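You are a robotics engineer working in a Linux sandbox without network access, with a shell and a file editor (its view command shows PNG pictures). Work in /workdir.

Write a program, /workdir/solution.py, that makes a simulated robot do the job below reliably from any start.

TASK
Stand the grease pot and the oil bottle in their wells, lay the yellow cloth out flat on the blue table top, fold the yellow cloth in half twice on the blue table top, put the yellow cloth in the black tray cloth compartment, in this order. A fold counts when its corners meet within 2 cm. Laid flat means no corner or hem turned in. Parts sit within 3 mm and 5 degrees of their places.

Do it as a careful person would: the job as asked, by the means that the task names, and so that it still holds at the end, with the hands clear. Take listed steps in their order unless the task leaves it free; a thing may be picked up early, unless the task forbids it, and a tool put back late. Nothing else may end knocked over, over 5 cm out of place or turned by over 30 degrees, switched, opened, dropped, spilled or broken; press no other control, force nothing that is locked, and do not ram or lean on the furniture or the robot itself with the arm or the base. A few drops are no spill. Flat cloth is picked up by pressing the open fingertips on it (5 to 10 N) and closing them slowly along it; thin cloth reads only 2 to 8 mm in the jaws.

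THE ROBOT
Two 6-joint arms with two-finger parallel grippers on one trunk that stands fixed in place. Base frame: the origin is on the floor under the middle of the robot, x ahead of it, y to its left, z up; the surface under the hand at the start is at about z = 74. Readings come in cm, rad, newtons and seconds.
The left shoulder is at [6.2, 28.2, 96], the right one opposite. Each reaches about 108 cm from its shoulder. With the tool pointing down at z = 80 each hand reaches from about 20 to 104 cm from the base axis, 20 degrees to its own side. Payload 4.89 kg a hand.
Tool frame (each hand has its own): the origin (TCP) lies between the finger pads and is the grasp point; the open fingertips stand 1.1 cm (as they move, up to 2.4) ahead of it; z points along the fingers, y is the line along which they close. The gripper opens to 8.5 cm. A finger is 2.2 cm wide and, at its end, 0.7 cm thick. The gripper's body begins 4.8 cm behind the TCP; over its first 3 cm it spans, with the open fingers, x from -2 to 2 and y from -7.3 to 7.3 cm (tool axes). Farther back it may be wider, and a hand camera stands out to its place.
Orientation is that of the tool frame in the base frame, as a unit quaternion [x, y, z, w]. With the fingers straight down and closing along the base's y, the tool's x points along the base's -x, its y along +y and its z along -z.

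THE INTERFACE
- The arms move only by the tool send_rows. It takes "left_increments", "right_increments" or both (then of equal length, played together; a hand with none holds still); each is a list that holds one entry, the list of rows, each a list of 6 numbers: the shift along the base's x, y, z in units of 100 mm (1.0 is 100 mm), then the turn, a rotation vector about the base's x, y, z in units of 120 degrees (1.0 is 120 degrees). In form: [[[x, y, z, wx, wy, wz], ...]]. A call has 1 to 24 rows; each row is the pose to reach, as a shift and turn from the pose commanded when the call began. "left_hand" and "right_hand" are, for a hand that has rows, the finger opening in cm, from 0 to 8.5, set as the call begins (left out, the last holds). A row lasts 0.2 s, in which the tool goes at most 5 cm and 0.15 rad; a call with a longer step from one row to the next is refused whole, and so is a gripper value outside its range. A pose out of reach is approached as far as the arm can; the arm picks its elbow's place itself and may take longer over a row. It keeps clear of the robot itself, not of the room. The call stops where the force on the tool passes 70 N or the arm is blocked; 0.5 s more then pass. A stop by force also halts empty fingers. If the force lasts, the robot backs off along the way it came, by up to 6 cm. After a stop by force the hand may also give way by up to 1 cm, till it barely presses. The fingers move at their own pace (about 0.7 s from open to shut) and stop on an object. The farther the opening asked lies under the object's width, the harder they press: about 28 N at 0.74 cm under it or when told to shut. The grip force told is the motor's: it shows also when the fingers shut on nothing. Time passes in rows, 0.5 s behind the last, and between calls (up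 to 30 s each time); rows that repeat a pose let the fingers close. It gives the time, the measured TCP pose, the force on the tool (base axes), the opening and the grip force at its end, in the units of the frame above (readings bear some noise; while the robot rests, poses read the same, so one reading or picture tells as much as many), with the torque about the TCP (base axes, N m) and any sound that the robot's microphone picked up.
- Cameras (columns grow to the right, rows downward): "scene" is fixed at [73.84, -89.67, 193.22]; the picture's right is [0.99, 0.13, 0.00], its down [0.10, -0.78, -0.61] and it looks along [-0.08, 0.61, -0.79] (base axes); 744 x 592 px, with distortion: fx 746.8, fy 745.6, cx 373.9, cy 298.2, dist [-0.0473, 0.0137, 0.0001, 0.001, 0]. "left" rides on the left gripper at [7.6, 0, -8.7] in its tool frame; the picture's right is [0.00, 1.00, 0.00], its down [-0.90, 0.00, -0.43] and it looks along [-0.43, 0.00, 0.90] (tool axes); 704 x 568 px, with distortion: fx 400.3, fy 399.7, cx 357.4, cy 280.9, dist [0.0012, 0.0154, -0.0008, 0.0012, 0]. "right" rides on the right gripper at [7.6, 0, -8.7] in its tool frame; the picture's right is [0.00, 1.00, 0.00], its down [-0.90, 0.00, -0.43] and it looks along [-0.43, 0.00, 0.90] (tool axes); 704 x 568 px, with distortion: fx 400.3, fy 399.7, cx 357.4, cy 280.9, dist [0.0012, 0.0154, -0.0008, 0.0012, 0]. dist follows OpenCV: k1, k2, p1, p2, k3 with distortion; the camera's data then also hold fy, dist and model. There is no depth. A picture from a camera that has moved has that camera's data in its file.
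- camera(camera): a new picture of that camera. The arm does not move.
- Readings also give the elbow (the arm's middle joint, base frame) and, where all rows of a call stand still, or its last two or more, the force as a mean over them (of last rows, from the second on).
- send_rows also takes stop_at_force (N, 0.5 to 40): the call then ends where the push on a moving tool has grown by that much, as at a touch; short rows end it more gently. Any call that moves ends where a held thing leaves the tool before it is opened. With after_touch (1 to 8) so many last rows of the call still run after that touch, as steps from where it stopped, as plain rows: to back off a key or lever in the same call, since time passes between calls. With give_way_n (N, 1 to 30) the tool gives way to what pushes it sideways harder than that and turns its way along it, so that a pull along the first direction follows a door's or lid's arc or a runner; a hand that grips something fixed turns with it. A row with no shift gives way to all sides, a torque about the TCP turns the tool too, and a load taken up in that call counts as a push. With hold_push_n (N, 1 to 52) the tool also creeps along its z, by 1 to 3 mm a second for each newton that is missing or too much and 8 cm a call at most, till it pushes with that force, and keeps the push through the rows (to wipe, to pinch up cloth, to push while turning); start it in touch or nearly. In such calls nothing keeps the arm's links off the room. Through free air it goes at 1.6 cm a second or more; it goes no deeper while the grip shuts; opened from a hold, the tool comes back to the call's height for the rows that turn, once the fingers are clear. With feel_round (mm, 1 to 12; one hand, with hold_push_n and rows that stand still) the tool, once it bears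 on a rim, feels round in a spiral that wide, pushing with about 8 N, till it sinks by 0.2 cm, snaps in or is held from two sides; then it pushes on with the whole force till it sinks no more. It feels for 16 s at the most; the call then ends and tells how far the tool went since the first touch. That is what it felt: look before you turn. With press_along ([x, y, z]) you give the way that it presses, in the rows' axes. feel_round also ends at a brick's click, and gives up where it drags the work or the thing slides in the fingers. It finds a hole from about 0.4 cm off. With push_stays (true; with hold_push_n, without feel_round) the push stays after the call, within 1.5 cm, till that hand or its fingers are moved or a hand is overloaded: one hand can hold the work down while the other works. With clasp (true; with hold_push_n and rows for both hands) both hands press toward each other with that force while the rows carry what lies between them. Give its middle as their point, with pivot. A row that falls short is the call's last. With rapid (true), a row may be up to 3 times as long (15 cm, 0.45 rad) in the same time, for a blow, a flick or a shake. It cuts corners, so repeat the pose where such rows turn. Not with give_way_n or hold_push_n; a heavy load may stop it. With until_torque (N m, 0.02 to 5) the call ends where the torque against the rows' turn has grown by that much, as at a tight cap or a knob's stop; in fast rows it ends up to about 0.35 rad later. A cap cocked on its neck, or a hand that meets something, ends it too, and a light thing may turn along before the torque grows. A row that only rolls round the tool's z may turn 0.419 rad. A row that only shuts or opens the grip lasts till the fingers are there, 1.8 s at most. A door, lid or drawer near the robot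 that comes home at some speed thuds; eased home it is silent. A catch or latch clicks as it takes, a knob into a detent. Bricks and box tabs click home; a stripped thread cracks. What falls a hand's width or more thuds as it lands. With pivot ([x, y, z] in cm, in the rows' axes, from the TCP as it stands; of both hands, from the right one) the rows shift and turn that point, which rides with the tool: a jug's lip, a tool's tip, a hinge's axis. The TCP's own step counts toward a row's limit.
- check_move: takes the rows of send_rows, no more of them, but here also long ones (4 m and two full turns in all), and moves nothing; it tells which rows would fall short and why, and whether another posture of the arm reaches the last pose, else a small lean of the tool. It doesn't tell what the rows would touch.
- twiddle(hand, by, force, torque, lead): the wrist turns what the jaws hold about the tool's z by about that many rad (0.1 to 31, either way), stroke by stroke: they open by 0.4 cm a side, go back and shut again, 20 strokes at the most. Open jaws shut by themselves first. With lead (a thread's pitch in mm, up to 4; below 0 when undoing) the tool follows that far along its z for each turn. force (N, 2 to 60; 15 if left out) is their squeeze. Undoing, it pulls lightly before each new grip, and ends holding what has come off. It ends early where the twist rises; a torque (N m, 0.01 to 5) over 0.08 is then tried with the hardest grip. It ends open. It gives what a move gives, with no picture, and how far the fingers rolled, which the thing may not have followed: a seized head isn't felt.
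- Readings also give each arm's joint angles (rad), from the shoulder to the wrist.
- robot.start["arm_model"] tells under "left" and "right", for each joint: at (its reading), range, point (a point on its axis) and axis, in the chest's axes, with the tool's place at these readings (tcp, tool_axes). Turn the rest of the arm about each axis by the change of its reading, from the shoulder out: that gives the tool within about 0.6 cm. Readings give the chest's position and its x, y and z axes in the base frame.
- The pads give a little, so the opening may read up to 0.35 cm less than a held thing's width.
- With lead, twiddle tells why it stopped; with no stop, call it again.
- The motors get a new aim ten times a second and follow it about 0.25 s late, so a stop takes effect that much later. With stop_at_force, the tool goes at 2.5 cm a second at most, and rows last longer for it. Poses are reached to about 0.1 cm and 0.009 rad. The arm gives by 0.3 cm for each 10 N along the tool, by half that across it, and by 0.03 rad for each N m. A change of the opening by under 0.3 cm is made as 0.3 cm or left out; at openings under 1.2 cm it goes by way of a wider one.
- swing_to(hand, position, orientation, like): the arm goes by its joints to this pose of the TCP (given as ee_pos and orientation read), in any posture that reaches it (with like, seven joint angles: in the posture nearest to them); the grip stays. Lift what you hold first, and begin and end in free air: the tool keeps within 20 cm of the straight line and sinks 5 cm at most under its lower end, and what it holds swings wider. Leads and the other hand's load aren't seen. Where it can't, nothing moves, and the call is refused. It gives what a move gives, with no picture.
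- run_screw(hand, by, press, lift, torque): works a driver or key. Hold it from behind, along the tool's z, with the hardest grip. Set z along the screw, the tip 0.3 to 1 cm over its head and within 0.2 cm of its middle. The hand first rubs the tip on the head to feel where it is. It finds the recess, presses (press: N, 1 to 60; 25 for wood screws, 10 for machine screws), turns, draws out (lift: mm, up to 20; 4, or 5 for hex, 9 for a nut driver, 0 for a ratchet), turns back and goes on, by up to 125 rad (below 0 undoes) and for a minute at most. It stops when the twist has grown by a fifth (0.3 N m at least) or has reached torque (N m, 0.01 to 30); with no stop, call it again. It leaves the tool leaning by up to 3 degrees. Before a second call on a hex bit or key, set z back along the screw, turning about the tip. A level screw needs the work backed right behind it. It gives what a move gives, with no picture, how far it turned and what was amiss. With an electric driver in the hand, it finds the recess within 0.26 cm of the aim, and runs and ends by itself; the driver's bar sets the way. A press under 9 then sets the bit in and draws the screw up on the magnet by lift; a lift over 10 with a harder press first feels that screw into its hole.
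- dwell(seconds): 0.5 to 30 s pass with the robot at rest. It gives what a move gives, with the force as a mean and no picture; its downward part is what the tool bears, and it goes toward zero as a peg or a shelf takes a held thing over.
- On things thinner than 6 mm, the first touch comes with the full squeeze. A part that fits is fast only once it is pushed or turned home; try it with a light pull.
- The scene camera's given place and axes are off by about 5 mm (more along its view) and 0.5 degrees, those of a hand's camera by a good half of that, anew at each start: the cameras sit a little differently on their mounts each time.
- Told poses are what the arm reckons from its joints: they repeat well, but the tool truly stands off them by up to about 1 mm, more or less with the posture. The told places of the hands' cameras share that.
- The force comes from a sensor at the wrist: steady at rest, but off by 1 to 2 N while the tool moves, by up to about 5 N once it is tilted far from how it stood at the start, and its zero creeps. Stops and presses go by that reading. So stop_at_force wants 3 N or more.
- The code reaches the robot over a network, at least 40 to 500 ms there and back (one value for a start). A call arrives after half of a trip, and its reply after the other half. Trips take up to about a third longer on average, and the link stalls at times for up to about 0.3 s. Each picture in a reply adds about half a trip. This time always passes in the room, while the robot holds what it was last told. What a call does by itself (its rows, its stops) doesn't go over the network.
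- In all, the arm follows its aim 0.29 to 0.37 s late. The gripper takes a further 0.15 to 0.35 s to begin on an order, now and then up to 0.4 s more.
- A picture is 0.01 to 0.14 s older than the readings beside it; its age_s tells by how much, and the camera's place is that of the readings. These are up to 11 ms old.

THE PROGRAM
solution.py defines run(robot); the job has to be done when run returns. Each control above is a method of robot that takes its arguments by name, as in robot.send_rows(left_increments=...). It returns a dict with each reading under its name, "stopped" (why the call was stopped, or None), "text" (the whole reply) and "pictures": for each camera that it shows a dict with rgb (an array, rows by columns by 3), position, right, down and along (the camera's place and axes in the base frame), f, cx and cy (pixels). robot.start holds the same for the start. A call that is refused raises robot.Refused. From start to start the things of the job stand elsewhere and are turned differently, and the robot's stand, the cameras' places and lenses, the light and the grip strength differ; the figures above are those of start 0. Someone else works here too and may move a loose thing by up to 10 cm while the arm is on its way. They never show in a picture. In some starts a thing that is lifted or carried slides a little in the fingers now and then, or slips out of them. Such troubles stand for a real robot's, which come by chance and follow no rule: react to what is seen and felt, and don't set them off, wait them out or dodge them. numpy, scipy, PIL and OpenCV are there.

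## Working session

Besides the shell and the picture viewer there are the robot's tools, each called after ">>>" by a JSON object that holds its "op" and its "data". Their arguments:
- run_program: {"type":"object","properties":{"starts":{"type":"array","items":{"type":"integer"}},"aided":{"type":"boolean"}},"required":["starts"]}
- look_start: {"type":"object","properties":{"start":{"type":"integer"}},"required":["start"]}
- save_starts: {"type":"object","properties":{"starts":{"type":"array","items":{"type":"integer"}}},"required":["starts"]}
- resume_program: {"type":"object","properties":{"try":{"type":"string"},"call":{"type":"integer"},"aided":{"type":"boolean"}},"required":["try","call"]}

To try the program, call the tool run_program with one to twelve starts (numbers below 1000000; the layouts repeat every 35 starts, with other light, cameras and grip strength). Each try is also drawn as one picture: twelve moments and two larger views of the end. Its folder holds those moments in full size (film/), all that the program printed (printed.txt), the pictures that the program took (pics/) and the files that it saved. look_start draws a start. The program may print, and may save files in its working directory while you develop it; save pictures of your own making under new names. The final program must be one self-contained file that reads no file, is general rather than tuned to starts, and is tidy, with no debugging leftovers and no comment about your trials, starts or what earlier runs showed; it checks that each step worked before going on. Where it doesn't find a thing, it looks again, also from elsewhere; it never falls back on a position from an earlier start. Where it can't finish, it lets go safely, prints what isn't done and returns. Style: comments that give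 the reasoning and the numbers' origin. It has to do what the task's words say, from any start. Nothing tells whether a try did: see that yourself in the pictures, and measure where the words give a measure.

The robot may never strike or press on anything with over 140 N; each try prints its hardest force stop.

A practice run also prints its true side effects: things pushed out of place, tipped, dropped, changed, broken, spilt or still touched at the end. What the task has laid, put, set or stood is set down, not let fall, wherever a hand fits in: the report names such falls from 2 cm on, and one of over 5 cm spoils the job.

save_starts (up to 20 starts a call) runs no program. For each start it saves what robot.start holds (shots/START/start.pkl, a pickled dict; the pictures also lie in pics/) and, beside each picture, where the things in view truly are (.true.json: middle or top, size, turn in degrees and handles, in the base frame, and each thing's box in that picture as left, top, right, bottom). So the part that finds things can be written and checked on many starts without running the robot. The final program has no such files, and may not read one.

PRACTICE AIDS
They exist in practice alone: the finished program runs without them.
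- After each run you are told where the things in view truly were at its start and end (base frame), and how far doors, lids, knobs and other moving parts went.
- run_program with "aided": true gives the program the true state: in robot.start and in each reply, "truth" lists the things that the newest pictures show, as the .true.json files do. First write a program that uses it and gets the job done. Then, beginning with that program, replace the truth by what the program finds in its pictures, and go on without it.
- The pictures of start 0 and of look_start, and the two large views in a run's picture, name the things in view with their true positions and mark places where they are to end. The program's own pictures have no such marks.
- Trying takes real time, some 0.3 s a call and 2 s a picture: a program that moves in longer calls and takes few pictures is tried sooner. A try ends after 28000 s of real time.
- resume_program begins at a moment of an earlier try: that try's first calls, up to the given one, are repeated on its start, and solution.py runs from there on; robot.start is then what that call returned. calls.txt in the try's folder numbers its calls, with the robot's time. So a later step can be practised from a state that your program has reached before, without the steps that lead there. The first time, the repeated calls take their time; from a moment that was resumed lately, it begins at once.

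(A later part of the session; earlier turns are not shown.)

```bash
cd /workdir; cat dev/b_vision.py; cat dev/c_bench.py
```

```text
# ---------------------------------------------------------------------------
# Seeing. All measuring is done with the hands' cameras, in top views: pictures
# redrawn as they fall on a level plane of known height.
# ---------------------------------------------------------------------------

TABLE_Z = 74.0
CAMERA_AT = np.array([7.6, 0.0, -8.7])  # tool frame
SIGHT = unit([-0.21, 0.0, 0.98])        # middle of the picture's part above the fingers


def viewpoint(hand, xy, height, yaw=0.0):
    """A pose from which the hand's camera, so high over the table, looks at xy."""
    target = np.append(xy, TABLE_Z)
    outwards = unit(target[:2] - ARM_FOOT[:2] * [1, SIDE[hand]])
    for angle in np.arange(0, 0.9, 0.05):
        p = pose((0, 0), 0, yaw, angle * outwards)
        tool = axes_of(p)
        ray = tool @ SIGHT
        p[:3] = target + ray * height / ray[2] - tool @ CAMERA_AT + TIP * tool[:, 2]
        if Arm(hand, p).stretch <= LONGEST - 1:
            break
    return p


class Shot:
    """A hand camera's picture with its geometry."""

    def __init__(self, picture, hand_pose, gap, mount):
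        self.rgb = np.asarray(picture["rgb"], np.uint8)
        self.told_axes = np.array([picture["right"], picture["down"], picture["along"]], float)
        self.told_place = np.array(picture["position"], float)
        self.lens = np.array([[picture["f"], 0, picture["cx"]], [0, picture["fy"], picture["cy"]], [0, 0, 1]])
        self.distortion = np.array(picture["dist"], float)
        self.remount(mount)
        self.free = self.past_fingers(hand_pose, gap)

    def remount(self, mount):
        """Allows for the camera's true seat: a shift and a turn in its own axes."""
        self.place = self.told_place + mount[:3] @ self.told_axes
        self.axes = cv2.Rodrigues(mount[3:])[0] @ self.told_axes

    def pixels(self, points):
        x, y, depth = np.moveaxis((np.asarray(points) - self.place) @ self.axes.T, -1, 0)
        x, y = (np.clip(v / np.maximum(depth, 1e-3), -3, 3) for v in (x, y))
        k1, k2, p1, p2, k3 = self.distortion
        r2 = x * x + y * y
        swell = 1 + r2 * (k1 + r2 * (k2 + r2 * k3))
        bent = np.stack([x * swell + 2 * p1 * x * y + p2 * (r2 + 2 * x * x),
                         y * swell + 2 * p2 * x * y + p1 * (r2 + 2 * y * y)], axis=-1)
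        return bent * self.lens.diagonal()[:2] + self.lens[:2, 2]

    def on_level(self, pixels, z):
        """Where the pixels' rays meet the height z."""
        flat = cv2.undistortPoints(np.asarray(pixels, float).reshape(-1, 1, 2), self.lens, self.distortion)[:, 0]
        rays = np.column_stack([flat, np.ones(len(flat))]) @ self.axes
        return (self.place + rays * ((z - self.place[2]) / rays[:, 2:]))[:, :2]

    def past_fingers(self, hand_pose, gap):
        """The pixels that the hand itself does not cover, from slightly generous boxes round its parts."""
        inner = gap / 2 - 0.3
        parts = [[(x, y, z) for x in (-3.9, 3.9) for y in (-4.5, 4.5) for z in (-6.0, -8)]]
        for side in (-1, 1):
            parts.append([(x, side * y, z) for x in (-1.4, 1.4) for y in (inner, inner + 1.8) for z in (2.6 - gap / 7, -3)])
            parts.append([(x, side * y, z) for x in (-2.0, 2.0) for y, z in
                          ((inner, -2.4), (inner + 2.2, -2.0), (7.2, -6), (2.0, -6))])
        free = np.ones(self.rgb.shape[:2], np.uint8)
        for corners in parts:
            outline = self.pixels(tcp_of(hand_pose) + np.array(corners) @ axes_of(hand_pose).T)
            cv2.fillConvexPoly(free, cv2.convexHull(outline.astype(np.int32)), 0)
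        return free


class TopView:
    """A square of a shot as it falls on the height z; rows run along x, columns along y."""

    def __init__(self, shot, middle, size, z, scale):
        self.shot, self.scale = shot, scale
        self.origin = np.asarray(middle, float) - size / 2
        steps = np.arange(int(size * scale)) / scale
        x, y = np.meshgrid(self.origin[0] + steps, self.origin[1] + steps, indexing="ij")
        where = shot.pixels(np.dstack([x, y, np.full(x.shape, z)])).astype(np.float32)
        smooth = cv2.GaussianBlur(shot.rgb.astype(np.float32) / 255, (0, 0), 0.7)
        self.rgb = cv2.remap(smooth, where, None, cv2.INTER_LINEAR, borderMode=cv2.BORDER_REPLICATE)
        self.seen = cv2.remap(shot.free, where, None, cv2.INTER_NEAREST) > 0
        self.hue, self.colour, self.light = cv2.split(cv2.cvtColor(self.rgb, cv2.COLOR_RGB2HSV))
        self.x, self.y = x, y

    def hued(self, low, high, colour, light=0.12):
        """The places whose hue lies from low to high degrees, at this saturation or more."""
        return self.seen & ((self.hue - low) % 360 < high - low) & (self.colour > colour) & (self.light > light)

    def within(self, low, high):
        return (self.x > low[0]) & (self.x < high[0]) & (self.y > low[1]) & (self.y < high[1])

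    def patches(self, mask, least, join=0.0):
        """The patches of mask of at least this area, largest first; gaps narrower than join are bridged."""
        mask = mask.astype(np.uint8)
        if join:
            mask = cv2.morphologyEx(mask, cv2.MORPH_CLOSE, disc(join / 2 * self.scale))
        hidden = cv2.dilate((~self.seen).astype(np.uint8), disc(2), borderValue=1)
        found = [Patch(self.origin + c[:, 0, ::-1] / self.scale, not hidden[c[:, 0, 1], c[:, 0, 0]].any())
                 for c in cv2.findContours(mask, cv2.RETR_EXTERNAL, cv2.CHAIN_APPROX_NONE)[0]
                 if cv2.contourArea(c) >= least * self.scale**2]
        return sorted(found, key=lambda patch: -patch.area)


def disc(radius):
    return cv2.getStructuringElement(cv2.MORPH_ELLIPSE, (2 * int(radius) + 1,) * 2)


class Patch:
    """An outline on the level of a top view; whole tells that none of it is out of sight."""

    def __init__(self, outline, whole=True):
        self.outline, self.whole = np.asarray(outline, float), whole
        self.points = self.outline.astype(np.float32)
        moments = cv2.moments(self.points)
        self.area = moments["m00"]
        self.middle = np.array([moments["m10"], moments["m01"]]) / max(self.area, 1e-9)
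        self.box = cv2.boxPoints(cv2.minAreaRect(self.points)).astype(float)
        self.width, self.length = sorted(dist(self.box[1], corner) for corner in self.box[[0, 2]])

    def depth_of(self, xy):
        """How far inside the outline xy lies."""
        return cv2.pointPolygonTest(self.points, (float(xy[0]), float(xy[1])), True)


# ---------------------------------------------------------------------------
# The bench: the blue top, the tray on it, and how the cameras truly sit.
# The tray's measures were taken from top views; x runs from its wells to its
# cloth compartment, and the origin is the middle of its CLOTH label.
# ---------------------------------------------------------------------------

TOP_SIZE = np.array([69.0, 72.4])
TRAY_FLOOR, TRAY_RIM = TABLE_Z + 0.4, TABLE_Z + 3.0
TRAY_LOW, TRAY_HIGH = np.array([-17.7, -10.75]), np.array([11.3, 10.75])
COMPARTMENT = np.array([21.6, 20.6])
LABEL_SIZES = {"CLOTH": (7.1, 2.1), "GREASE": (4.4, 1.4)}
GREASE_LABEL = np.array([-14.35, 7.62])
YELLOW = (33, 68, 0.33, 0.15)  # hue from, hue to, least saturation, least brightness


def labels_in(shot, near, size=44):
    """The middles of the tray's CLOTH and GREASE labels, if the shot shows both in full."""
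    view = TopView(shot, near, size, TRAY_FLOOR, 16)
    ground = cv2.morphologyEx(cv2.blur(view.light, (5, 5)), cv2.MORPH_OPEN, np.ones((53, 53), np.uint8))
    white = view.seen & (view.colour < 0.3) & (view.light > 1.6 * ground)
    slips = [p for p in view.patches(white, 3, join=0.3) if p.whole]
    like = [[p.box.mean(0) for p in slips if abs(p.length - length) < 0.35 and abs(p.width - width) < 0.3]
            for length, width in LABEL_SIZES.values()]
    for pair in itertools.product(*like):
        if abs(dist(*pair) - np.linalg.norm(GREASE_LABEL)) < 0.5:
            return np.array(pair)
    return None


class Tray:
    def __init__(self, origin, turn):
        self.origin, self.turn = origin, turn
        self.axes = np.array([towards(turn), left_of(towards(turn))])

    @classmethod
    def from_labels(cls, labels):
        """The GREASE label, next to the wells, gives the place; both give the turn."""
        turn = wrap(heading(labels[1] - labels[0]) - heading(GREASE_LABEL))
        return cls(labels[1] - cls(np.zeros(2), turn).point(GREASE_LABEL), turn)

    def point(self, xy):
        return self.origin + np.asarray(xy) @ self.axes

    def clearance(self, xy):
        """How far outside the tray the points xy lie."""
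        local = (np.asarray(xy) - self.origin) @ self.axes.T
        return np.max(np.maximum(TRAY_LOW - local, local - TRAY_HIGH), axis=-1)


def fit_mounts(sightings):
    """Each camera's true seat, the tray, and the worst misfit, from (hand, shot, labels) taken from several sides.

    A seat is off by about 0.25 cm and 0.005 rad (robot data); an arm by 0.05 cm.
    """
    pixels = [shot.pixels(np.column_stack([labels, [TRAY_FLOOR] * 2])) for _, shot, labels in sightings]
    usual = np.tile([0.25, 0.25, 0.45, 0.005, 0.005, 0.005], 2)

    def unpack(guess):
        return dict(zip(HANDS, (guess[:12] * usual).reshape(2, 6))), Tray(guess[12:14], guess[14])

    def misfit(guess):
        (mounts, tray), errors = unpack(guess), [guess[:12]]
        for (hand, shot, _), seen in zip(sightings, pixels):
            shot.remount(mounts[hand])
            errors.append((shot.on_level(seen, TRAY_FLOOR) - tray.point([(0, 0), GREASE_LABEL])).ravel() / 0.05)
        return np.concatenate(errors)

    first = Tray.from_labels(sightings[0][2])
    best = least_squares(misfit, np.r_[np.zeros(12), first.origin, first.turn], loss="soft_l1").x
    return *unpack(best), np.abs(misfit(best)[12:]).max() * 0.05


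def blue_top_in(shots):
    """The blue top's least and greatest x and y, and the middle of the tray on it; None if not all is seen."""
    views = [TopView(shot, (70, -10), 130, TABLE_Z, 4) for shot in shots]
    blue_votes = 0
    for view in views:
        # Against the top's own colourfulness, since a camera's cast can tint greys blue.
        bluish, chroma = view.hued(185, 230, 0.1), view.colour * view.light
        blue_votes = blue_votes + (bluish & (chroma > (0.35 * np.percentile(chroma[bluish], 80) if bluish.any() else 1)))
    voters = np.sum([view.seen for view in views], axis=0)
    blue = blue_votes > voters / 2.5
    tops = view.patches(cv2.morphologyEx(blue.astype(np.uint8), cv2.MORPH_OPEN, np.ones((11, 11), np.uint8)), 1500)
    if not tops:
        return None
    low, high = tops[0].outline.min(0), tops[0].outline.max(0)
    if np.abs(high - low - TOP_SIZE).max() > 3:
        return None
    rest = (voters > 0) & view.within(low, high) & ~blue & ~np.any([view.hued(*YELLOW) & (view.light > 0.4) for view in views], axis=0)
    trays = view.patches(cv2.morphologyEx(rest.astype(np.uint8), cv2.MORPH_OPEN, disc(10)), 300)
    return (low, high, trays[0].middle) if trays else None


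# Out of the other arm's way and of its camera's sight.
PARK = {hand: pose((35, 52 * SIDE[hand]), TABLE_Z + 38, 0.3 * SIDE[hand]) for hand in HANDS}
TRAVEL_Z = TABLE_Z + 12  # over the tallest thing on the top, the bottle in its well


def other(hand):
    return HANDS[hand == "left"]


class Bench:
    """What the robot knows of the room, and the moves through free air that depend on it."""

    def __init__(self, body):
        self.body = body
        self.mounts = {hand: np.zeros(6) for hand in HANDS}
        self.low = self.high = self.tray = None
        self.posts = {}  # upright things by name: (xy, radius, top)

    def room(self, hand, p, gap=None, but=None):
        """The least gap between an arm at pose p and the room; with gap, its fingers count too."""
        balls = Arm(hand, p).balls()
        least = min(np.min(self.high[0] - balls[:, 0] - balls[:, 3]), np.min(balls[:, 2] - balls[:, 3] - TABLE_Z))
        if gap is not None:
            balls = np.vstack([balls, fingers_at(p, gap)])
        blocks = [(np.linalg.norm(balls[:, :2] - xy, axis=1) - radius, top)
                  for name, (xy, radius, top) in self.posts.items() if name != but]
        for aside, top in blocks + [(self.tray.clearance(balls[:, :2]), TRAY_RIM)]:
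            least = min(least, np.min(np.hypot(np.maximum(aside, 0), np.maximum(balls[:, 2] - top, 0)) - balls[:, 3]))
        return float(least)

    def ways_to(self, goals):
        """Each hand's poses up, across and down to its goal, and the least gap between the arms on the way."""
        ways = {}
        for hand in HANDS:
            now = self.body.at(hand)
            ends = [raised(p, max(TRAVEL_Z - p[2], 0)) for p in (now, goals.get(hand, now))]
            across = [within_reach(hand, p) for p in between(*ends, 8)[:-1]]
            ways[hand] = [ends[0], *across, ends[1], goals[hand]] if hand in goals else [now] * 10
        return {hand: ways[hand] for hand in goals}, min(map(clearance, ways["left"], ways["right"]))

    def travel(self, goals, jaws=None):
        """Takes empty hands to their goals. Where the arms would meet, they first go aside."""
        if self.ways_to(goals)[1] < 1.5:
            for hand in sorted(HANDS, key=lambda hand: hand in goals):
                if hand not in goals or self.ways_to(goals)[1] < 1.5:
                    self.body.follow(self.ways_to({hand: PARK[hand]})[0])
        if not self.body.follow(self.ways_to(goals)[0], jaws=jaws) and not self.body.move(goals, 2, jaws):
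            raise Trouble("an arm is held up on its way")

    def shoot(self, hand):
        return Shot(self.body.picture(hand), self.body.at(hand), self.body.gap(hand), self.mounts[hand])

    def look(self, hand, xy, height, yaw=0.0):
        self.travel({hand: viewpoint(hand, xy, height, yaw), other(hand): PARK[other(hand)]}, {hand: OPEN})
        return self.shoot(hand)

    def nearer(self, xy):
        return min(HANDS, key=lambda hand: dist(xy, ARM_FOOT[:2] * [1, SIDE[hand]]))

    def survey(self):
        """Finds the blue top from high up, with more views till all of it is seen; gives the tray's rough middle."""
        shots = []
        for x, spread in ((39, 26), (60, 24), (34, 38), (72, 36)):
            self.travel({hand: viewpoint(hand, (x, spread * SIDE[hand] - 6), 62) for hand in HANDS}, dict.fromkeys(HANDS, OPEN))
            shots += [self.shoot(hand) for hand in HANDS]
            found = blue_top_in(shots)
            if found:
                self.low, self.high, tray_middle = found
                return tray_middle
        raise Trouble("the blue top with the tray is not to be seen")

    def calibrate(self):
        """Fits the cameras' seats to the tray's labels, seen from several sides and heights."""
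        for _ in range(3):
            near, sightings = self.survey(), []
            for hand in HANDS:
                bearing = Arm(hand, pose(near, TRAVEL_Z)).bearing
                for turn, height in ((-1.9, 34), (-0.8, 46), (0.0, 30), (0.9, 42), (1.9, 32)):
                    shot = self.look(hand, near, height, bearing + turn)
                    labels = labels_in(shot, near)
                    if labels is not None:
                        near = labels.mean(0)
                        sightings.append((hand, shot, labels))
            if all(sum(seen[0] == hand for seen in sightings) >= 3 for hand in HANDS):
                mounts, tray, worst = fit_mounts(sightings)
                log('CALIB', len(sightings), tray.origin.round(2), round(tray.turn, 3), round(worst, 2), self.low.round(1), self.high.round(1))  # DEV
                if worst < 0.25:  # else the tray was moved meanwhile
                    self.mounts, self.tray = mounts, tray
                    return
        raise Trouble("the tray's labels are not to be made out")

    def find_tray(self, hand, yaw=0.0):
        """Measures the tray anew, since it stands loose; gives the shot."""
        near = self.tray.point(GREASE_LABEL / 2)
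        for height, turn in ((30, 0), (42, 0), (48, 1.0), (48, -1.0)):
            shot = self.look(hand, near, height, turn or yaw)
            labels = labels_in(shot, near)
            if labels is not None:
                self.tray = Tray.from_labels(labels)
                return shot
            if height == 42:
                near = self.survey()
        raise Trouble("the tray's labels are not to be made out")
```

```bash
cd /workdir; cat dev/d_parts.py
```

```text
# ---------------------------------------------------------------------------
# The grease pot and the oil bottle. Both are round, so each is found by the
# coloured mark on its top (lid, nozzle) and may be gripped from any side.
# ---------------------------------------------------------------------------

class Part(NamedTuple):
    name: str
    width: float
    height: float
    mark: tuple        # hue from, hue to, least saturation, least brightness
    mark_height: float
    mark_width: float
    well: tuple        # in the tray's frame


POT = Part("grease pot", 4.2, 5.4, (95, 165, 0.17, 0.15), 5.0, 4.25, (-14.35, 1.78))
BOTTLE = Part("oil bottle", 3.0, 8.4, (340, 374, 0.45, 0.12), 6.85, 1.5, (-14.35, -4.02))
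PARTS = (POT, BOTTLE)
WELL_DEPTH = 1.9
HOLD_HEIGHT = 3.0  # fingertips over a part's foot: they clear the tray's 2.6 cm walls


def part_in(bench, shot, part, near, size):
    """Where the shot shows the part upright, or None."""
    found = []
    for floor in (TABLE_Z, TRAY_FLOOR):
        view = TopView(shot, near, size, floor + part.mark_height, min(500 / size, 25))
        mask = view.hued(*part.mark) & view.within(bench.low, bench.high)
        for mark in view.patches(mask, 0.5 * part.mark_width**2):
            on_tray = bench.tray.clearance(mark.middle) < 0
            if mark.whole and abs(mark.width - part.mark_width) < 0.5 and on_tray == (floor == TRAY_FLOOR):
                found.append(mark)
    if not found:
        return None
    xy = max(found, key=lambda mark: mark.area).middle
    bench.posts[part.name] = xy, part.width / 2, TRAY_FLOOR + part.height
    return xy


def find_parts(bench):
    """Both parts' places, from one view over the blue top after another."""
    places, middle = {}, (bench.low + bench.high) / 2
    for offset, yaw in (((0, 18), 0), ((-14, 20), 0), ((14, 14), 0.5), ((0, -14), 0), ((-12, 0), -0.8), ((14, -12), 0)):
        shot = bench.look(bench.nearer(middle + offset), middle + offset, 52, yaw)
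        for part in PARTS:
            xy = part_in(bench, shot, part, middle + offset, 80)
            if xy is not None:
                places.setdefault(part, xy)
        if len(places) == len(PARTS):
            break
    return places


def foot_of(bench, xy):
    return TRAY_FLOOR if bench.tray.clearance(xy) < 0 else TABLE_Z


def grip_at(xy, floor, yaw, lean):
    """The pose that holds an upright part standing at xy.

    The fingers lean only about the line along which they close, so the pads
    stay upright; their middle, 1.2 cm behind the tips, lies on the part's axis.
    """
    way = towards(yaw)
    return pose(xy + 1.2 * np.sin(lean) * way, floor + HOLD_HEIGHT + 1.1 * abs(np.sin(lean)), yaw, lean * way)


def carry_way(bench, hand, part, pick, place):
    """The lowest way from pick to over the well that clears everything, or None: a short fall if the part slips."""
    for lift in (4.7, 6.8, 9.9):  # over the tray, the pot, the bottle
        ends = [raised(pick, lift), raised(place, pick[2] + lift - place[2])]
        way = [ends[0], *between(*ends, 12)]
        for k, p in enumerate(way):
            p[4:] = (pick[4:] @ towards(pick[3])) * towards(p[3])  # keeps the part upright
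        low_posts = [(xy, radius) for name, (xy, radius, top) in bench.posts.items()
                     if name != part.name and top > TABLE_Z + lift - 0.5]
        if all(Arm(hand, p).fits and bench.room(hand, p, part.width, part.name) > 0.8
               and all(dist(p[:2], xy) > radius + part.width / 2 + 1.2 for xy, radius in low_posts) for p in way):
            return way
    return None


def plan_carry(bench, part, xy):
    """The hand, the yaws at the part and at the well, and the lean, with the most room and the least lean."""
    well, plans = bench.tray.point(part.well), []
    for hand, quarter, lean in itertools.product(HANDS, (-1, 1), np.arange(-0.6, 0.61, 0.1)):
        yaw_in = bench.tray.turn + quarter * np.pi / 2  # jaws across the row of wells
        place = grip_at(well, TRAY_FLOOR, yaw_in, lean)
        if not Arm(hand, place).fits or bench.room(hand, place, part.width + 0.8, part.name) < 0.4:
            continue
        for yaw in np.arange(-2.4, 2.41, 0.3):
            pick = grip_at(xy, foot_of(bench, xy), yaw, lean)
            if Arm(hand, pick).fits and Arm(hand, pick).stretch < LONGEST - 1.5:
                room = bench.room(hand, pick, part.width + 2.4, part.name)
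                cost = 8 * abs(lean) + 0.3 * abs(yaw - yaw_in) + Arm(hand, pick).stretch / 40 - min(room, 2.5)
                if room > 0.2:
                    plans.append((cost, hand, yaw, yaw_in, lean, pick, place))
    for _, hand, yaw, yaw_in, lean, pick, place in sorted(plans, key=lambda plan: plan[0]):
        if carry_way(bench, hand, part, pick, place):
            return hand, yaw, yaw_in, lean
    raise Trouble(f"the {part.name} cannot be reached")


def holds(body, hand, part):
    return body.squeeze(hand) > 5 and abs(body.gap(hand) - part.width) < 0.5


def let_go(body, hand, part):
    body.set_jaws({hand: part.width + 0.9})
    body.move({hand: raised(body.at(hand), part.height - HOLD_HEIGHT + 2)}, speed=1.5)


def pick_up(bench, hand, part, xy, yaw, lean):
    """Grips the part; gives the pose, or None if the part is not (or no longer) there."""
    body = bench.body
    xy = part_in(bench, bench.look(hand, xy, 24, yaw), part, xy, 24)
    if xy is None:
        return None
    pick = grip_at(xy, foot_of(bench, xy), yaw, lean)
    over = raised(pick, part.height - HOLD_HEIGHT + 1.5)
    if not Arm(hand, pick).fits or bench.room(hand, pick, part.width + 2.4, part.name) < 0:
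        return None
    bench.travel({hand: over})
    body.set_jaws({hand: part.width + 2.4})
    still = part_in(bench, bench.shoot(hand), part, xy, 12)
    log('PART', part.name, xy.round(2), still, TRUTH.get(part.name, {}).get('centre'))  # DEV
    if still is None or dist(still, xy) > 0.7:
        return None
    if body.move({hand: pick}, speed=0.5, stop_at_force=5):
        body.set_jaws({hand: part.width - 0.5})  # a firm grip that does not squeeze the bottle out
        if holds(body, hand, part):
            return pick
    body.set_jaws({hand: part.width + 2.4})
    body.move({hand: over}, speed=1.5)
    return None


def lower_into_well(body, hand, place):
    """Lowers the held part till it touches. On the well's rim it tries again in a ring round the aim.

    A part that has slid down in the fingers touches higher, on the rim and in
    the well alike; then the well shows as the deeper of two levels.
    """
    def touch(offset):
        aim = place + [*offset, 0, 0, 0, 0]
        body.move({hand: raised(aim, body.at(hand)[2] - aim[2])}, speed=1)
        body.move({hand: raised(aim, -0.5)}, speed=0.3, stop_at_force=4)
        log('LOWER', offset.round(2), round(body.at(hand)[2] - place[2], 2))  # DEV
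        return body.at(hand)[2] - place[2]

    offsets = [np.zeros(2)] + [radius * towards(k * np.pi / 3) for radius in (0.17, 0.33) for k in (0, 3, 1, 4, 2, 5)]
    levels = []
    for offset in offsets:
        levels.append(touch(offset))
        if levels[-1] < max(WELL_DEPTH - 0.5, max(levels) - 1.2):
            return True
        body.move({hand: raised(body.at(hand), WELL_DEPTH + 0.3)}, speed=1)
        if min(levels) < levels[-1] - 1.2:
            if touch(offsets[np.argmin(levels)]) < levels[-1] - 1.2:
                return True
            body.move({hand: raised(body.at(hand), WELL_DEPTH + 0.3)}, speed=1)
            levels = [levels[-1]] * len(levels)
    return False


def stand_in_well(bench, part):
    body = bench.body
    for _ in range(6):
        xy = find_parts(bench).get(part)
        if xy is None:
            raise Trouble(f"the {part.name} is not to be seen upright on the blue top")
        hand, yaw, yaw_in, lean = plan_carry(bench, part, xy)
        log('PLAN', part.name, hand, np.round([yaw, yaw_in, lean], 2), xy.round(1))  # DEV
        # Seen by the same hand, turned as at the well, so that the camera's last errors cancel.
        bench.find_tray(hand, yaw_in)
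        pick = pick_up(bench, hand, part, xy, yaw, lean)
        if pick is None:
            continue
        place = grip_at(bench.tray.point(part.well), TRAY_FLOOR, yaw_in, lean)
        way = carry_way(bench, hand, part, pick, place)
        if way and body.move({hand: way[0]}, speed=1.5) and body.follow({hand: way[1:]}, speed=3) and holds(body, hand, part):
            body.picture(hand, 'carried')  # DEV
            if not lower_into_well(body, hand, place):
                body.follow({hand: way[::-1]}, speed=3)
                body.move({hand: raised(pick, -0.5)}, speed=0.5, stop_at_force=4)
        elif holds(body, hand, part):
            body.move({hand: raised(body.at(hand), -12)}, speed=0.5, stop_at_force=4)
        let_go(body, hand, part)
        if in_well(bench, hand, part, yaw_in):
            return
    raise Trouble(f"the {part.name} does not go into its well")


def in_well(bench, hand, part, yaw=0.0):
    shot = bench.find_tray(hand, yaw)
    well = bench.tray.point(part.well)
    xy = part_in(bench, shot, part, well, 16)
    log('INWELL', part.name, None if xy is None else (xy - well).round(2), well.round(2), TRUTH.get(part.name, {}).get('centre'))  # DEV
    return xy is not None and dist(xy, well) < 0.45
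```

```bash
cd /workdir; cat dev/e_cloth.py
```

```text
# ---------------------------------------------------------------------------
# Laying the cloth out. It is taken by two corners, hung up taut, and drawn
# down onto the table towards the robot. Where a grip was no true corner, the
# cloth still opens further and shows more corners for the next round.
# ---------------------------------------------------------------------------

CLOTH_SIDE = 31.3  # as it lies, from top views
CLOTH_Z = TABLE_Z + 0.15
EMPTY = 0.085  # shut jaws read under this; one layer reads 0.12 or more
CORNER_GAP = 2.6
LEANS = (0.6, 0.4, 0.2, 0.0)  # of fingers that lay a hem down, the best first
AHEAD = np.array([1.0, 0.0])


def cloth_in(bench, shot, near, size=70, z=CLOTH_Z):
    """The cloth's outline in the shot, or None. The bounds keep the cork top and the bottle out."""
    view = TopView(shot, near, size, z, 10)
    mask = view.hued(*YELLOW) & view.within(bench.low - 4, bench.high - [0, 1.5])
    patches = view.patches(cv2.morphologyEx(mask.astype(np.uint8), cv2.MORPH_OPEN, disc(1)), 60, join=0.4)
    return patches[0] if patches else None


def find_cloth(bench, near, height=46, z=CLOTH_Z):
    """The cloth's whole outline, seen from nearly straight above."""
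    middle = (bench.low + bench.high) / 2
    elsewhere = [middle + offset for offset in ((0, -10), (-12, 15), (15, 10), (0, -25))]
    for attempt in range(7):
        # The picture reaches less far towards the robot than past the fingers.
        shot = bench.look(bench.nearer(near), near - [height / 20, 0], height)
        cloth = cloth_in(bench, shot, near, 90 if attempt else 70, z)
        if cloth is not None and cloth.whole and dist(cloth.middle, near) < 8:
            return cloth
        if cloth is None:
            near, height = elsewhere[attempt % len(elsewhere)], 58
        else:
            near, height = cloth.box.mean(0), height if cloth.whole else min(height + 7, 62)
    raise Trouble("the cloth is not to be seen in full")


def lies_as_seen(bench, hand, cloth, xy):
    """Whether the hand's camera shows no bare table round xy where the outline has cloth."""
    view = TopView(bench.shoot(hand), xy, 30, CLOTH_Z, 4)
    expected = np.zeros(view.seen.shape, np.uint8)
    cv2.fillPoly(expected, [np.round((cloth.outline - view.origin) * view.scale)[:, ::-1].astype(np.int32)], 1)
    margin = 2.5 if cloth.area < 0.8 * CLOTH_SIDE**2 and not is_neat(cloth) else 1.0  # a heap hides table behind it
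    return np.sum((cv2.erode(expected, disc(margin * view.scale)) > 0) & view.hued(185, 230, 0.1)) < 5 * view.scale**2


def evenly(outline, step=0.1):
    """The outline, anticlockwise, in equal steps."""
    ring = outline if cv2.contourArea(outline.astype(np.float32), True) > 0 else outline[::-1]
    ring = np.mean([np.roll(ring, k, axis=0) for k in (-1, 0, 1)], axis=0)
    ring = np.vstack([ring, ring[:1]])
    along = np.r_[0, np.cumsum(np.linalg.norm(np.diff(ring, axis=0), axis=1))]
    marks = np.arange(0, along[-1], step)
    return np.column_stack([np.interp(marks, along, column) for column in ring.T])


def line_through(points):
    """A point on the best line, its direction (from the first point to the last), and the scatter."""
    middle = points.mean(0)
    _, spreads, axes = np.linalg.svd(points - middle, full_matrices=False)
    return middle, axes[0] * np.sign(axes[0] @ (points[-1] - points[0])), spreads[1] / np.sqrt(len(points))


def crossing(a, b):
    """Where two lines from line_through meet."""
    return a[0] + a[1] * ((b[0] - a[0]) @ left_of(b[1])) / (a[1] @ left_of(b[1]))


class Corner(NamedTuple):
    tip: np.ndarray
    inwards: np.ndarray
    doubt: float  # about 1 for a true corner lying flat, 5 or more for a fold


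def corners_of(cloth):
    """The outline's pointed places. A true corner has straight hems at right angles and a sharp tip."""
    ring = evenly(cloth.outline)
    back, ahead = (np.roll(ring, k, axis=0) - ring for k in (20, -20))
    angles = (np.arctan2(back[:, 1], back[:, 0]) - np.arctan2(ahead[:, 1], ahead[:, 0])) % (2 * np.pi)
    corners = []
    for k in np.flatnonzero(angles < 2.45):
        if angles[k] > np.take(angles, range(k - 18, k + 19), mode="wrap").min():
            continue
        hems = [line_through(np.take(ring, k + way * np.arange(5, 36), axis=0, mode="wrap")) for way in (-1, 1)]
        angle = np.arccos(np.clip(hems[0][1] @ hems[1][1], -1, 1))
        blunt = dist(crossing(*hems), ring[k]) if 0.3 < angle < 2.7 else 1.5
        doubt = np.linalg.norm([(angle - np.pi / 2) / 0.14, blunt / 0.22, hems[0][2] / 0.06, hems[1][2] / 0.06])
        corners.append(Corner(ring[k], unit(unit(back[k]) + unit(ahead[k])), float(doubt)))
    # Any bulge will do where no corner can be had.
    for k in np.flatnonzero(angles < 3.1):
        if all(dist(ring[k], corner.tip) > 4 for corner in corners):
            corners.append(Corner(ring[k], unit(left_of(ahead[k] - back[k])), 12.0))
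    return sorted(corners, key=lambda corner: corner.doubt)


class Quadrangle:
    """The four straight sides that fit an outline, and how far it falls short of each corner and strays from each side."""

    def __init__(self, patch):
        ring, lines, dents = evenly(patch.outline), [], []
        box = patch.box if cv2.contourArea(patch.box.astype(np.float32), True) > 0 else patch.box[::-1]
        marks = [np.argmin(np.linalg.norm(ring - corner, axis=1)) for corner in box]
        for a, b in zip(marks, np.roll(marks, -1)):
            points = np.take(ring, np.arange(a, a + max((b - a) % len(ring), 24)), axis=0, mode="wrap")
            points = points[len(points) // 12:-len(points) // 12]
            lines.append(line_through(points))
            dents.append(np.abs((points - lines[-1][0]) @ left_of(lines[-1][1])).max())
        self.corners = np.array([crossing(lines[k - 1], lines[k]) for k in range(4)])  # anticlockwise
        self.middle, self.dents = self.corners.mean(0), np.array(dents)
        self.sides = np.linalg.norm(np.roll(self.corners, -1, axis=0) - self.corners, axis=1)
        self.missing = np.array([max(-patch.depth_of(corner), 0) for corner in self.corners])

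    def facing(self, way):
        """The corners, anticlockwise from the right end of the side that faces this way."""
        sides = np.roll(self.corners, -1, axis=0) - self.corners
        return np.roll(self.corners, -np.argmax([unit(side) @ left_of(way) for side in sides]), axis=0)


def is_neat(cloth):
    return cloth.area > 0.88 * cloth.width * cloth.length


def is_open(cloth):
    return cloth.area > 0.9 * CLOTH_SIDE**2 and is_neat(cloth)


def unevenness(cloth):
    """1 or less where the cloth lies flat: all of it shows, with straight hems and pointed corners."""
    if not is_open(cloth):
        return np.inf
    quad = Quadrangle(cloth)
    log('QUAD', round(cloth.area), quad.sides.round(1), quad.missing.round(1), quad.dents.round(1), 'shear %.1f' % ((dist(*quad.corners[::2]) - dist(*quad.corners[1::2])) / 1.41), own_offsets(quad.corners))  # DEV
    return max(quad.missing.max() / 0.7, quad.dents.max() / 0.7, (CLOTH_SIDE - quad.sides.min()) / 1.0)


def closing_along(direction, prefer):
    """The yaw nearest to prefer at which the jaws close along direction."""
    return prefer + wrap(heading(direction) - np.pi / 2 - prefer, np.pi)


def tips_short(gap):
    """How far open fingertips stand behind shut ones; the fingers swing on 5.7 cm links."""
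    return 5.7 - np.sqrt(5.7**2 - max(gap / 2 - 0.5, 0)**2)


def on_table(hand, xy, yaw, lean=(0.0, 0.0)):
    """A pinching pose; to reach far it leans only so that both fingertips still touch."""
    p = within_reach(hand, pose(xy, TABLE_Z, yaw, lean), towards(yaw), most=0.5)
    return raised(p, 1.1 * np.sin(np.linalg.norm(p[4:])))


def press_on(body, grips, gap, push):
    """Sets the open fingertips down and presses with push newtons."""
    lows = {hand: raised(p, -tips_short(gap)) for hand, p in grips.items()}
    body.move({hand: raised(p, 1.5) for hand, p in lows.items()}, speed=3)
    body.move({hand: raised(p, -1) for hand, p in lows.items()}, speed=0.5, stop_at_force=4)
    body.stay(list(grips), 2, hold_push_n=push)


def hover(bench, cloth, grips, gap):
    """Takes the hands over their grips; tells whether the cloth still lies there."""
    bench.travel({hand: raised(p, 10) for hand, p in grips.items()}, dict.fromkeys(grips, gap))
    return all(lies_as_seen(bench, hand, cloth, p[:2]) for hand, p in grips.items())


def holding(body, hands):
    return [hand for hand in hands if body.gap(hand) > EMPTY]


def shut_on_cloth(body, hands):
    """Shuts the pressing fingers; if one hand comes up empty, all let go."""
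    body.set_jaws(dict.fromkeys(hands, 0))
    if min(map(body.squeeze, hands)) < 15:  # the fingertips stick on the table short of the full squeeze
        body.move({hand: raised(body.at(hand), 0.2) for hand in hands})
        body.stay(hands, 4)
    log('PINCH', [(body.gap(hand), body.squeeze(hand)) for hand in hands])  # DEV
    if len(holding(body, hands)) < len(hands):
        body.set_jaws(dict.fromkeys(hands, 2.5))
        return False
    return True


def passable(bench, ways, margin=1.0):
    """Whether the hands' poses are all in reach and clear of the room and of each other."""
    return (all(Arm(hand, p).fits and bench.room(hand, p) > margin for hand, way in ways.items() for p in way)
            and (len(ways) == 1 or min(map(clearance, ways["left"], ways["right"])) > margin))


def pinch_at(corner, partner):
    """Where a corner is pinched, and the line along which the jaws close.

    A true corner is taken square to the hem that leads to its partner, with
    the outer finger just off that hem. Fingers that pull along the hem would
    hold it taut between them, and a pinch on the very tip creases it for good.
    """
    if corner.doubt > 4:
        return corner.tip + 1.5 * corner.inwards, corner.inwards
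    hems = [towards(heading(corner.inwards) + turn) for turn in (-np.pi / 4, np.pi / 4)]
    return corner.tip + CORNER_GAP / 2 * (hems[0] + hems[1]), min(hems, key=lambda hem: hem @ (partner.tip - corner.tip))


def let_go_of_hem(body, hands, way):
    """Opens the hands just over the table and draws them off along way."""
    body.set_jaws(dict.fromkeys(hands, 2.5))
    body.follow({hand: [within_reach(hand, body.at(hand) + [*(3.5 * way), up, 0, 0, 0]) for up in (0.3, 6)] for hand in hands}, speed=1.5)


class Lay:
    """The way by which two grips hang the cloth up and lay it down towards the robot, with the hands abreast."""

    HEIGHT = 36  # the hanging cloth is just off the table
    DRAW = 37    # a little more than the cloth's length, so that its far hem is dragged straight

    def __init__(self, bench, cloth, corners, styles):
        """styles gives for each hand the half turns of its wrist, and how far its jaws are askew to the corner."""
        # Nearer in than 46 cm the wrists crowd each other; the knuckles need 9 cm to the wall.
        self.near = max(bench.low[0] + 8, 46)
        self.far = min(self.near + self.DRAW, bench.high[0] - 9)
        self.tray_side = bench.tray.point([TRAY_LOW, (TRAY_HIGH[0], TRAY_LOW[1])])[:, 1].min()
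        across = unit(corners[0].tip - corners[1].tip)
        turns_over = left_of(across) @ (cloth.middle - corners[0].tip) > 0
        inwards = left_of(across) * (1 if turns_over else -1)
        self.turn = wrap(np.pi / 2 - heading(across))
        self.grips, self.yaws = {}, {}
        for hand, corner, partner, (half_turns, skew) in zip(HANDS, corners, corners[::-1], styles):
            xy, closing = pinch_at(corner, partner)
            yaw = closing_along(closing, half_turns * np.pi)
            self.grips[hand] = on_table(hand, xy, yaw + skew)
            # In the air the pinched edges are turned to lie along the line between the hands.
            self.yaws[hand] = yaw + wrap(heading(inwards) - heading(closing), np.pi) + self.turn
        self.width = dist(*(p[:2] for p in self.grips.values()))
        self.turns_over = turns_over
        self.cost = abs(self.turn) + 4 * sum(abs(skew) for _, skew in styles) + sum(
            0.3 * abs(p[3] - Arm(hand, p).bearing) + 0.5 * abs(self.yaws[hand] + SIDE[hand] * np.pi / 2)
            + 3 * np.linalg.norm(p[4:]) for hand, p in self.grips.items())

    def middle_y(self, width):
        """The folds need some room between the cloth and the tray."""
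        return self.tray_side - max(22, width / 2 + 5)

    def abreast(self, width, stations):
        """Both hands' poses at these (x, height, lean), so far apart."""
        return {hand: [within_reach(hand, pose((x, self.middle_y(width) + SIDE[hand] * width / 2), TABLE_Z + z, self.yaws[hand], (lean, 0)))
                       for x, z, lean in stations] for hand in HANDS}

    def up(self):
        start = np.mean([p[:2] for p in self.grips.values()], axis=0)
        end, ways = np.array([self.far - 8, self.middle_y(self.width)]), {hand: [] for hand in HANDS}
        for share in np.linspace(0, 1, 9)[1:]:
            turned = np.clip((share - 0.25) / 0.75, 0, 1)
            across = towards(np.pi / 2 - self.turn * (1 - turned)) * (self.width / 2 - min(1, 4 * share))
            for hand, grip in self.grips.items():
                ways[hand].append(within_reach(hand, pose(
                    start + turned * (end - start) + SIDE[hand] * across, TABLE_Z + self.HEIGHT * min(1, 1.6 * share),
                    grip[3] + turned * (self.yaws[hand] - grip[3]))))
        return ways

    def down(self, width, lean=0.0):
        return self.abreast(width, [(self.far, 33, 0), (self.far - 4, 27.5, 0), ((self.far + self.near) / 2, 16, 0.2 * lean),
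                                    (self.near + 6, 5, 0.9 * lean), (self.near, release_height(lean), lean)])

    def possible(self, bench):
        return (all(bench.room(hand, p, CORNER_GAP) > 0.1 and Arm(hand, p).fits for hand, p in self.grips.items())
                and clearance(*self.grips.values()) > 1 and passable(bench, self.down(29)) and passable(bench, self.up()))


def release_height(lean):
    """Upright fingers set down on the table would crease the cloth round their tips; leaning ones may go lower."""
    return 2.8 - 1.3 * lean


def plan_lay(bench, cloth, tried):
    """The lay by the likeliest pair of neighbouring corners that the hands can take. tried holds pairs of places."""
    pairs = []
    for a, b in itertools.permutations(corners_of(cloth)[:14], 2):
        span = dist(a.tip, b.tip)
        again = sum(all(min(dist(corner.tip, xy) for xy in places) < 3.5 for corner in (a, b)) for places in tried)
        if span > 12:
            doubt = np.log(max(a.doubt, 1.5) * max(b.doubt, 1.5))
            # A pinch bends the tip under. Only on the cloth's other side can that be smoothed out.
            same_side = left_of(a.tip - b.tip) @ (cloth.middle - a.tip) < 0
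            turn = abs(wrap(np.pi / 2 - heading(a.tip - b.tip)))
            pairs.append((doubt - min(span, 31) / 20 + 2 * (span > CLOTH_SIDE + 1.5) + 1.2 * again + 0.2 * turn
                          + same_side * (3 if is_open(cloth) else 0.05), a, b, turn))
    styles = list(itertools.product((-1, 0, 1), (-0.5, 0, 0.5)))
    for cost, a, b, turn in sorted(pairs, key=lambda pair: pair[0]):
        lays = [Lay(bench, cloth, (a, b), both) for both in itertools.product(styles, repeat=2) if turn < 2.2]
        for lay in sorted(lays, key=lambda lay: lay.cost):
            if lay.possible(bench):
                log('PAIR', round(cost, 2), [(c.tip.round(1).tolist(), round(c.doubt, 1), nearest_own(c.tip)) for c in (a, b)], round(lay.turn, 1), 'flip' * bool(lay.turns_over))  # DEV
                return lay
    return None


def spread(bench, lay):
    """Hangs the pinched cloth up, draws it taut and lays it down; gives the places where it was let go."""
    body = bench.body
    body.follow(lay.up(), speed=3)
    if len(holding(body, HANDS)) == 2:
        body.follow(lay.abreast(lay.width, [(lay.far - 8, lay.HEIGHT, 0)]), speed=3)
        body.follow(lay.abreast(42, [(lay.far - 8, lay.HEIGHT, 0)]), speed=0.5, stop_at_force=3.5)
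    width = dist(*(body.at(hand)[:2] for hand in HANDS)) - 0.8  # slack, so that the hem is not stretched
    lean = next((lean for lean in LEANS if passable(bench, lay.down(width, lean))), 0)
    log('TAUT', round(width + 0.8, 1), [body.gap(hand) for hand in HANDS], lean)  # DEV
    hands, down = holding(body, HANDS), lay.down(width, lean)
    if len(hands) == 1:  # the other has lost its hold: this one lays the cloth down alone, clear of the tray
        hand = hands[0]
        bench.travel({other(hand): PARK[other(hand)]})
        down = {hand: lay.down(0)[hand]}
    if hands:
        body.move({hand: way[0] for hand, way in down.items()}, speed=2)
        body.follow({hand: way[1:] for hand, way in down.items()}, speed=2.5)
        let_go_of_hem(body, hands, -AHEAD)
    return [way[-1][:2] for way in down.values()]


def tip_of(bench, corner, out):
    """How far the cloth's tip falls short of corner, and how high it stands: from a view straight down and a slanting one."""
    reaches, slants = [], []
    for aside in (2, -12):
        shot = bench.look(bench.nearer(corner), corner + aside * out, 22, closing_along(out, 0))
        cloth = cloth_in(bench, shot, corner - 3 * out, 20)
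        if cloth is None:
            return np.inf, 0.0
        reaches.append(np.max((cloth.outline - corner) @ out))
        slants.append((corner - shot.place[:2]) @ out / (shot.place[2] - TABLE_Z))
    return -reaches[0], (reaches[1] - reaches[0]) / (slants[1] - slants[0])


def smooth(bench, edge, out, layers=1, flap=1.5, bend=1.2):
    """Strokes a turned-up tip outwards, up to edge. It springs back unless it is bent a little the other way:
    so the fingers then press on it, close by bend, and open again."""
    body, gap = bench.body, 3.6
    presses = [(hand, on_table(hand, edge - (0.55 + gap / 2) * out, closing_along(out, turn)))
               for hand in HANDS for turn in (-1.6, 1.6)]
    hand, press = min(presses, key=lambda choice: 10 * (not Arm(*choice).fits or bench.room(*choice, gap) < 0.3)
                      + 10 * np.linalg.norm(choice[1][4:]) + 0.1 * abs(choice[1][3]) + Arm(*choice).stretch / 100)
    skim = raised(press, 0.1 + 0.2 * layers)
    start = skim - [*(2 * flap * out), 0, 0, 0, 0]
    bench.travel({hand: raised(start, 5), other(hand): PARK[other(hand)]}, {hand: gap})
    body.picture(hand, 'sm0')  # DEV
    body.follow({hand: [raised(start, 0.7), start, skim + [*(0 * out if bend else 1.5 * out), 0, 0, 0, 0]]}, speed=0.8)
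    if bend:
        body.move({hand: raised(press, -1.5)}, speed=0.4, stop_at_force=4)
        for jaws in (gap, gap - bend, gap):
            body.stay([hand], 3, {hand: jaws}, hold_push_n=6)
    body.move({hand: raised(body.at(hand), 5)}, speed=2)


def settle_tips(bench, cloth):
    """Smooths the tips that stand up or lie turned over; gives the outline, and whether all four now lie flat."""
    open_tips, stroked, flat = [0, 1, 2, 3], set(), True
    for bend, share in ((1.2, 0), (1.4, 0.5), (1.5, 0), (1.5, 1), (0, 0)):
        corners = Quadrangle(cloth).facing(AHEAD)
        for k in list(open_tips):
            # Creases from a pinch run along the far or the near hem, so the first bend is square to these.
            lengthwise, sideways = unit(corners[k] - corners[3 - k]), unit(corners[k] - corners[k ^ 1])
            short, height = tip_of(bench, corners[k], unit(lengthwise + sideways))
            log('TIP', k, round(short, 2), round(height, 2), own_offsets([corners[k]]) if cloth_truth() else '')  # DEV
            if height > 0.75 and bend:
                out = unit((1 - share) * lengthwise + share * sideways)
                smooth(bench, corners[k] - 1.05 * unit(lengthwise + sideways) * np.sqrt(2) + (0.5 if share == 0.5 else 1.05) * out, out, 1, 1.5 + max(short - 0.8, 0), bend)
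            elif short > 0.6 and k not in stroked and bend and short < 5:
                stroked.add(k)
                smooth(bench, corners[k], unit(lengthwise + sideways), 1, short + 0.5, 0)
            else:
                open_tips.remove(k)
                flat = flat and short <= 0.6 and height < 1.1
        cloth = find_cloth(bench, cloth.middle)
        if not open_tips or not is_open(cloth):
            break
    return cloth, flat


def lay_flat(bench, near):
    """Lays the cloth out; gives its outline."""
    body, tried, unmoved = bench.body, [], None
    for round_ in range(9):
        cloth = find_cloth(bench, near)
        log('CLOTH', round(cloth.area), cloth_truth(), [(round(c.doubt, 1), nearest_own(c.tip)) for c in corners_of(cloth) if c.doubt != 12])  # DEV
        if is_open(cloth):
            cloth, tips_flat = settle_tips(bench, cloth)
            if unevenness(cloth) <= 1 + 0.15 * max(round_ - 3, 0) and tips_flat:
                return cloth
        near = cloth.middle
        lay = plan_lay(bench, cloth, tried)
        if lay is None:
            raise Trouble("no two corners of the cloth can be reached")
        if not hover(bench, cloth, lay.grips, CORNER_GAP) and (unmoved is None or dist(unmoved, near) > 1):
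            unmoved = near
            continue
        press_on(body, lay.grips, CORNER_GAP, 6)
        if shut_on_cloth(body, HANDS):
            tried = [spread(bench, lay)]
            near = np.mean(tried[0], axis=0) + 12.5 * AHEAD
        else:
            tried.append([p[:2] for p in lay.grips.values()])
    raise Trouble("the cloth does not come to lie flat")
```

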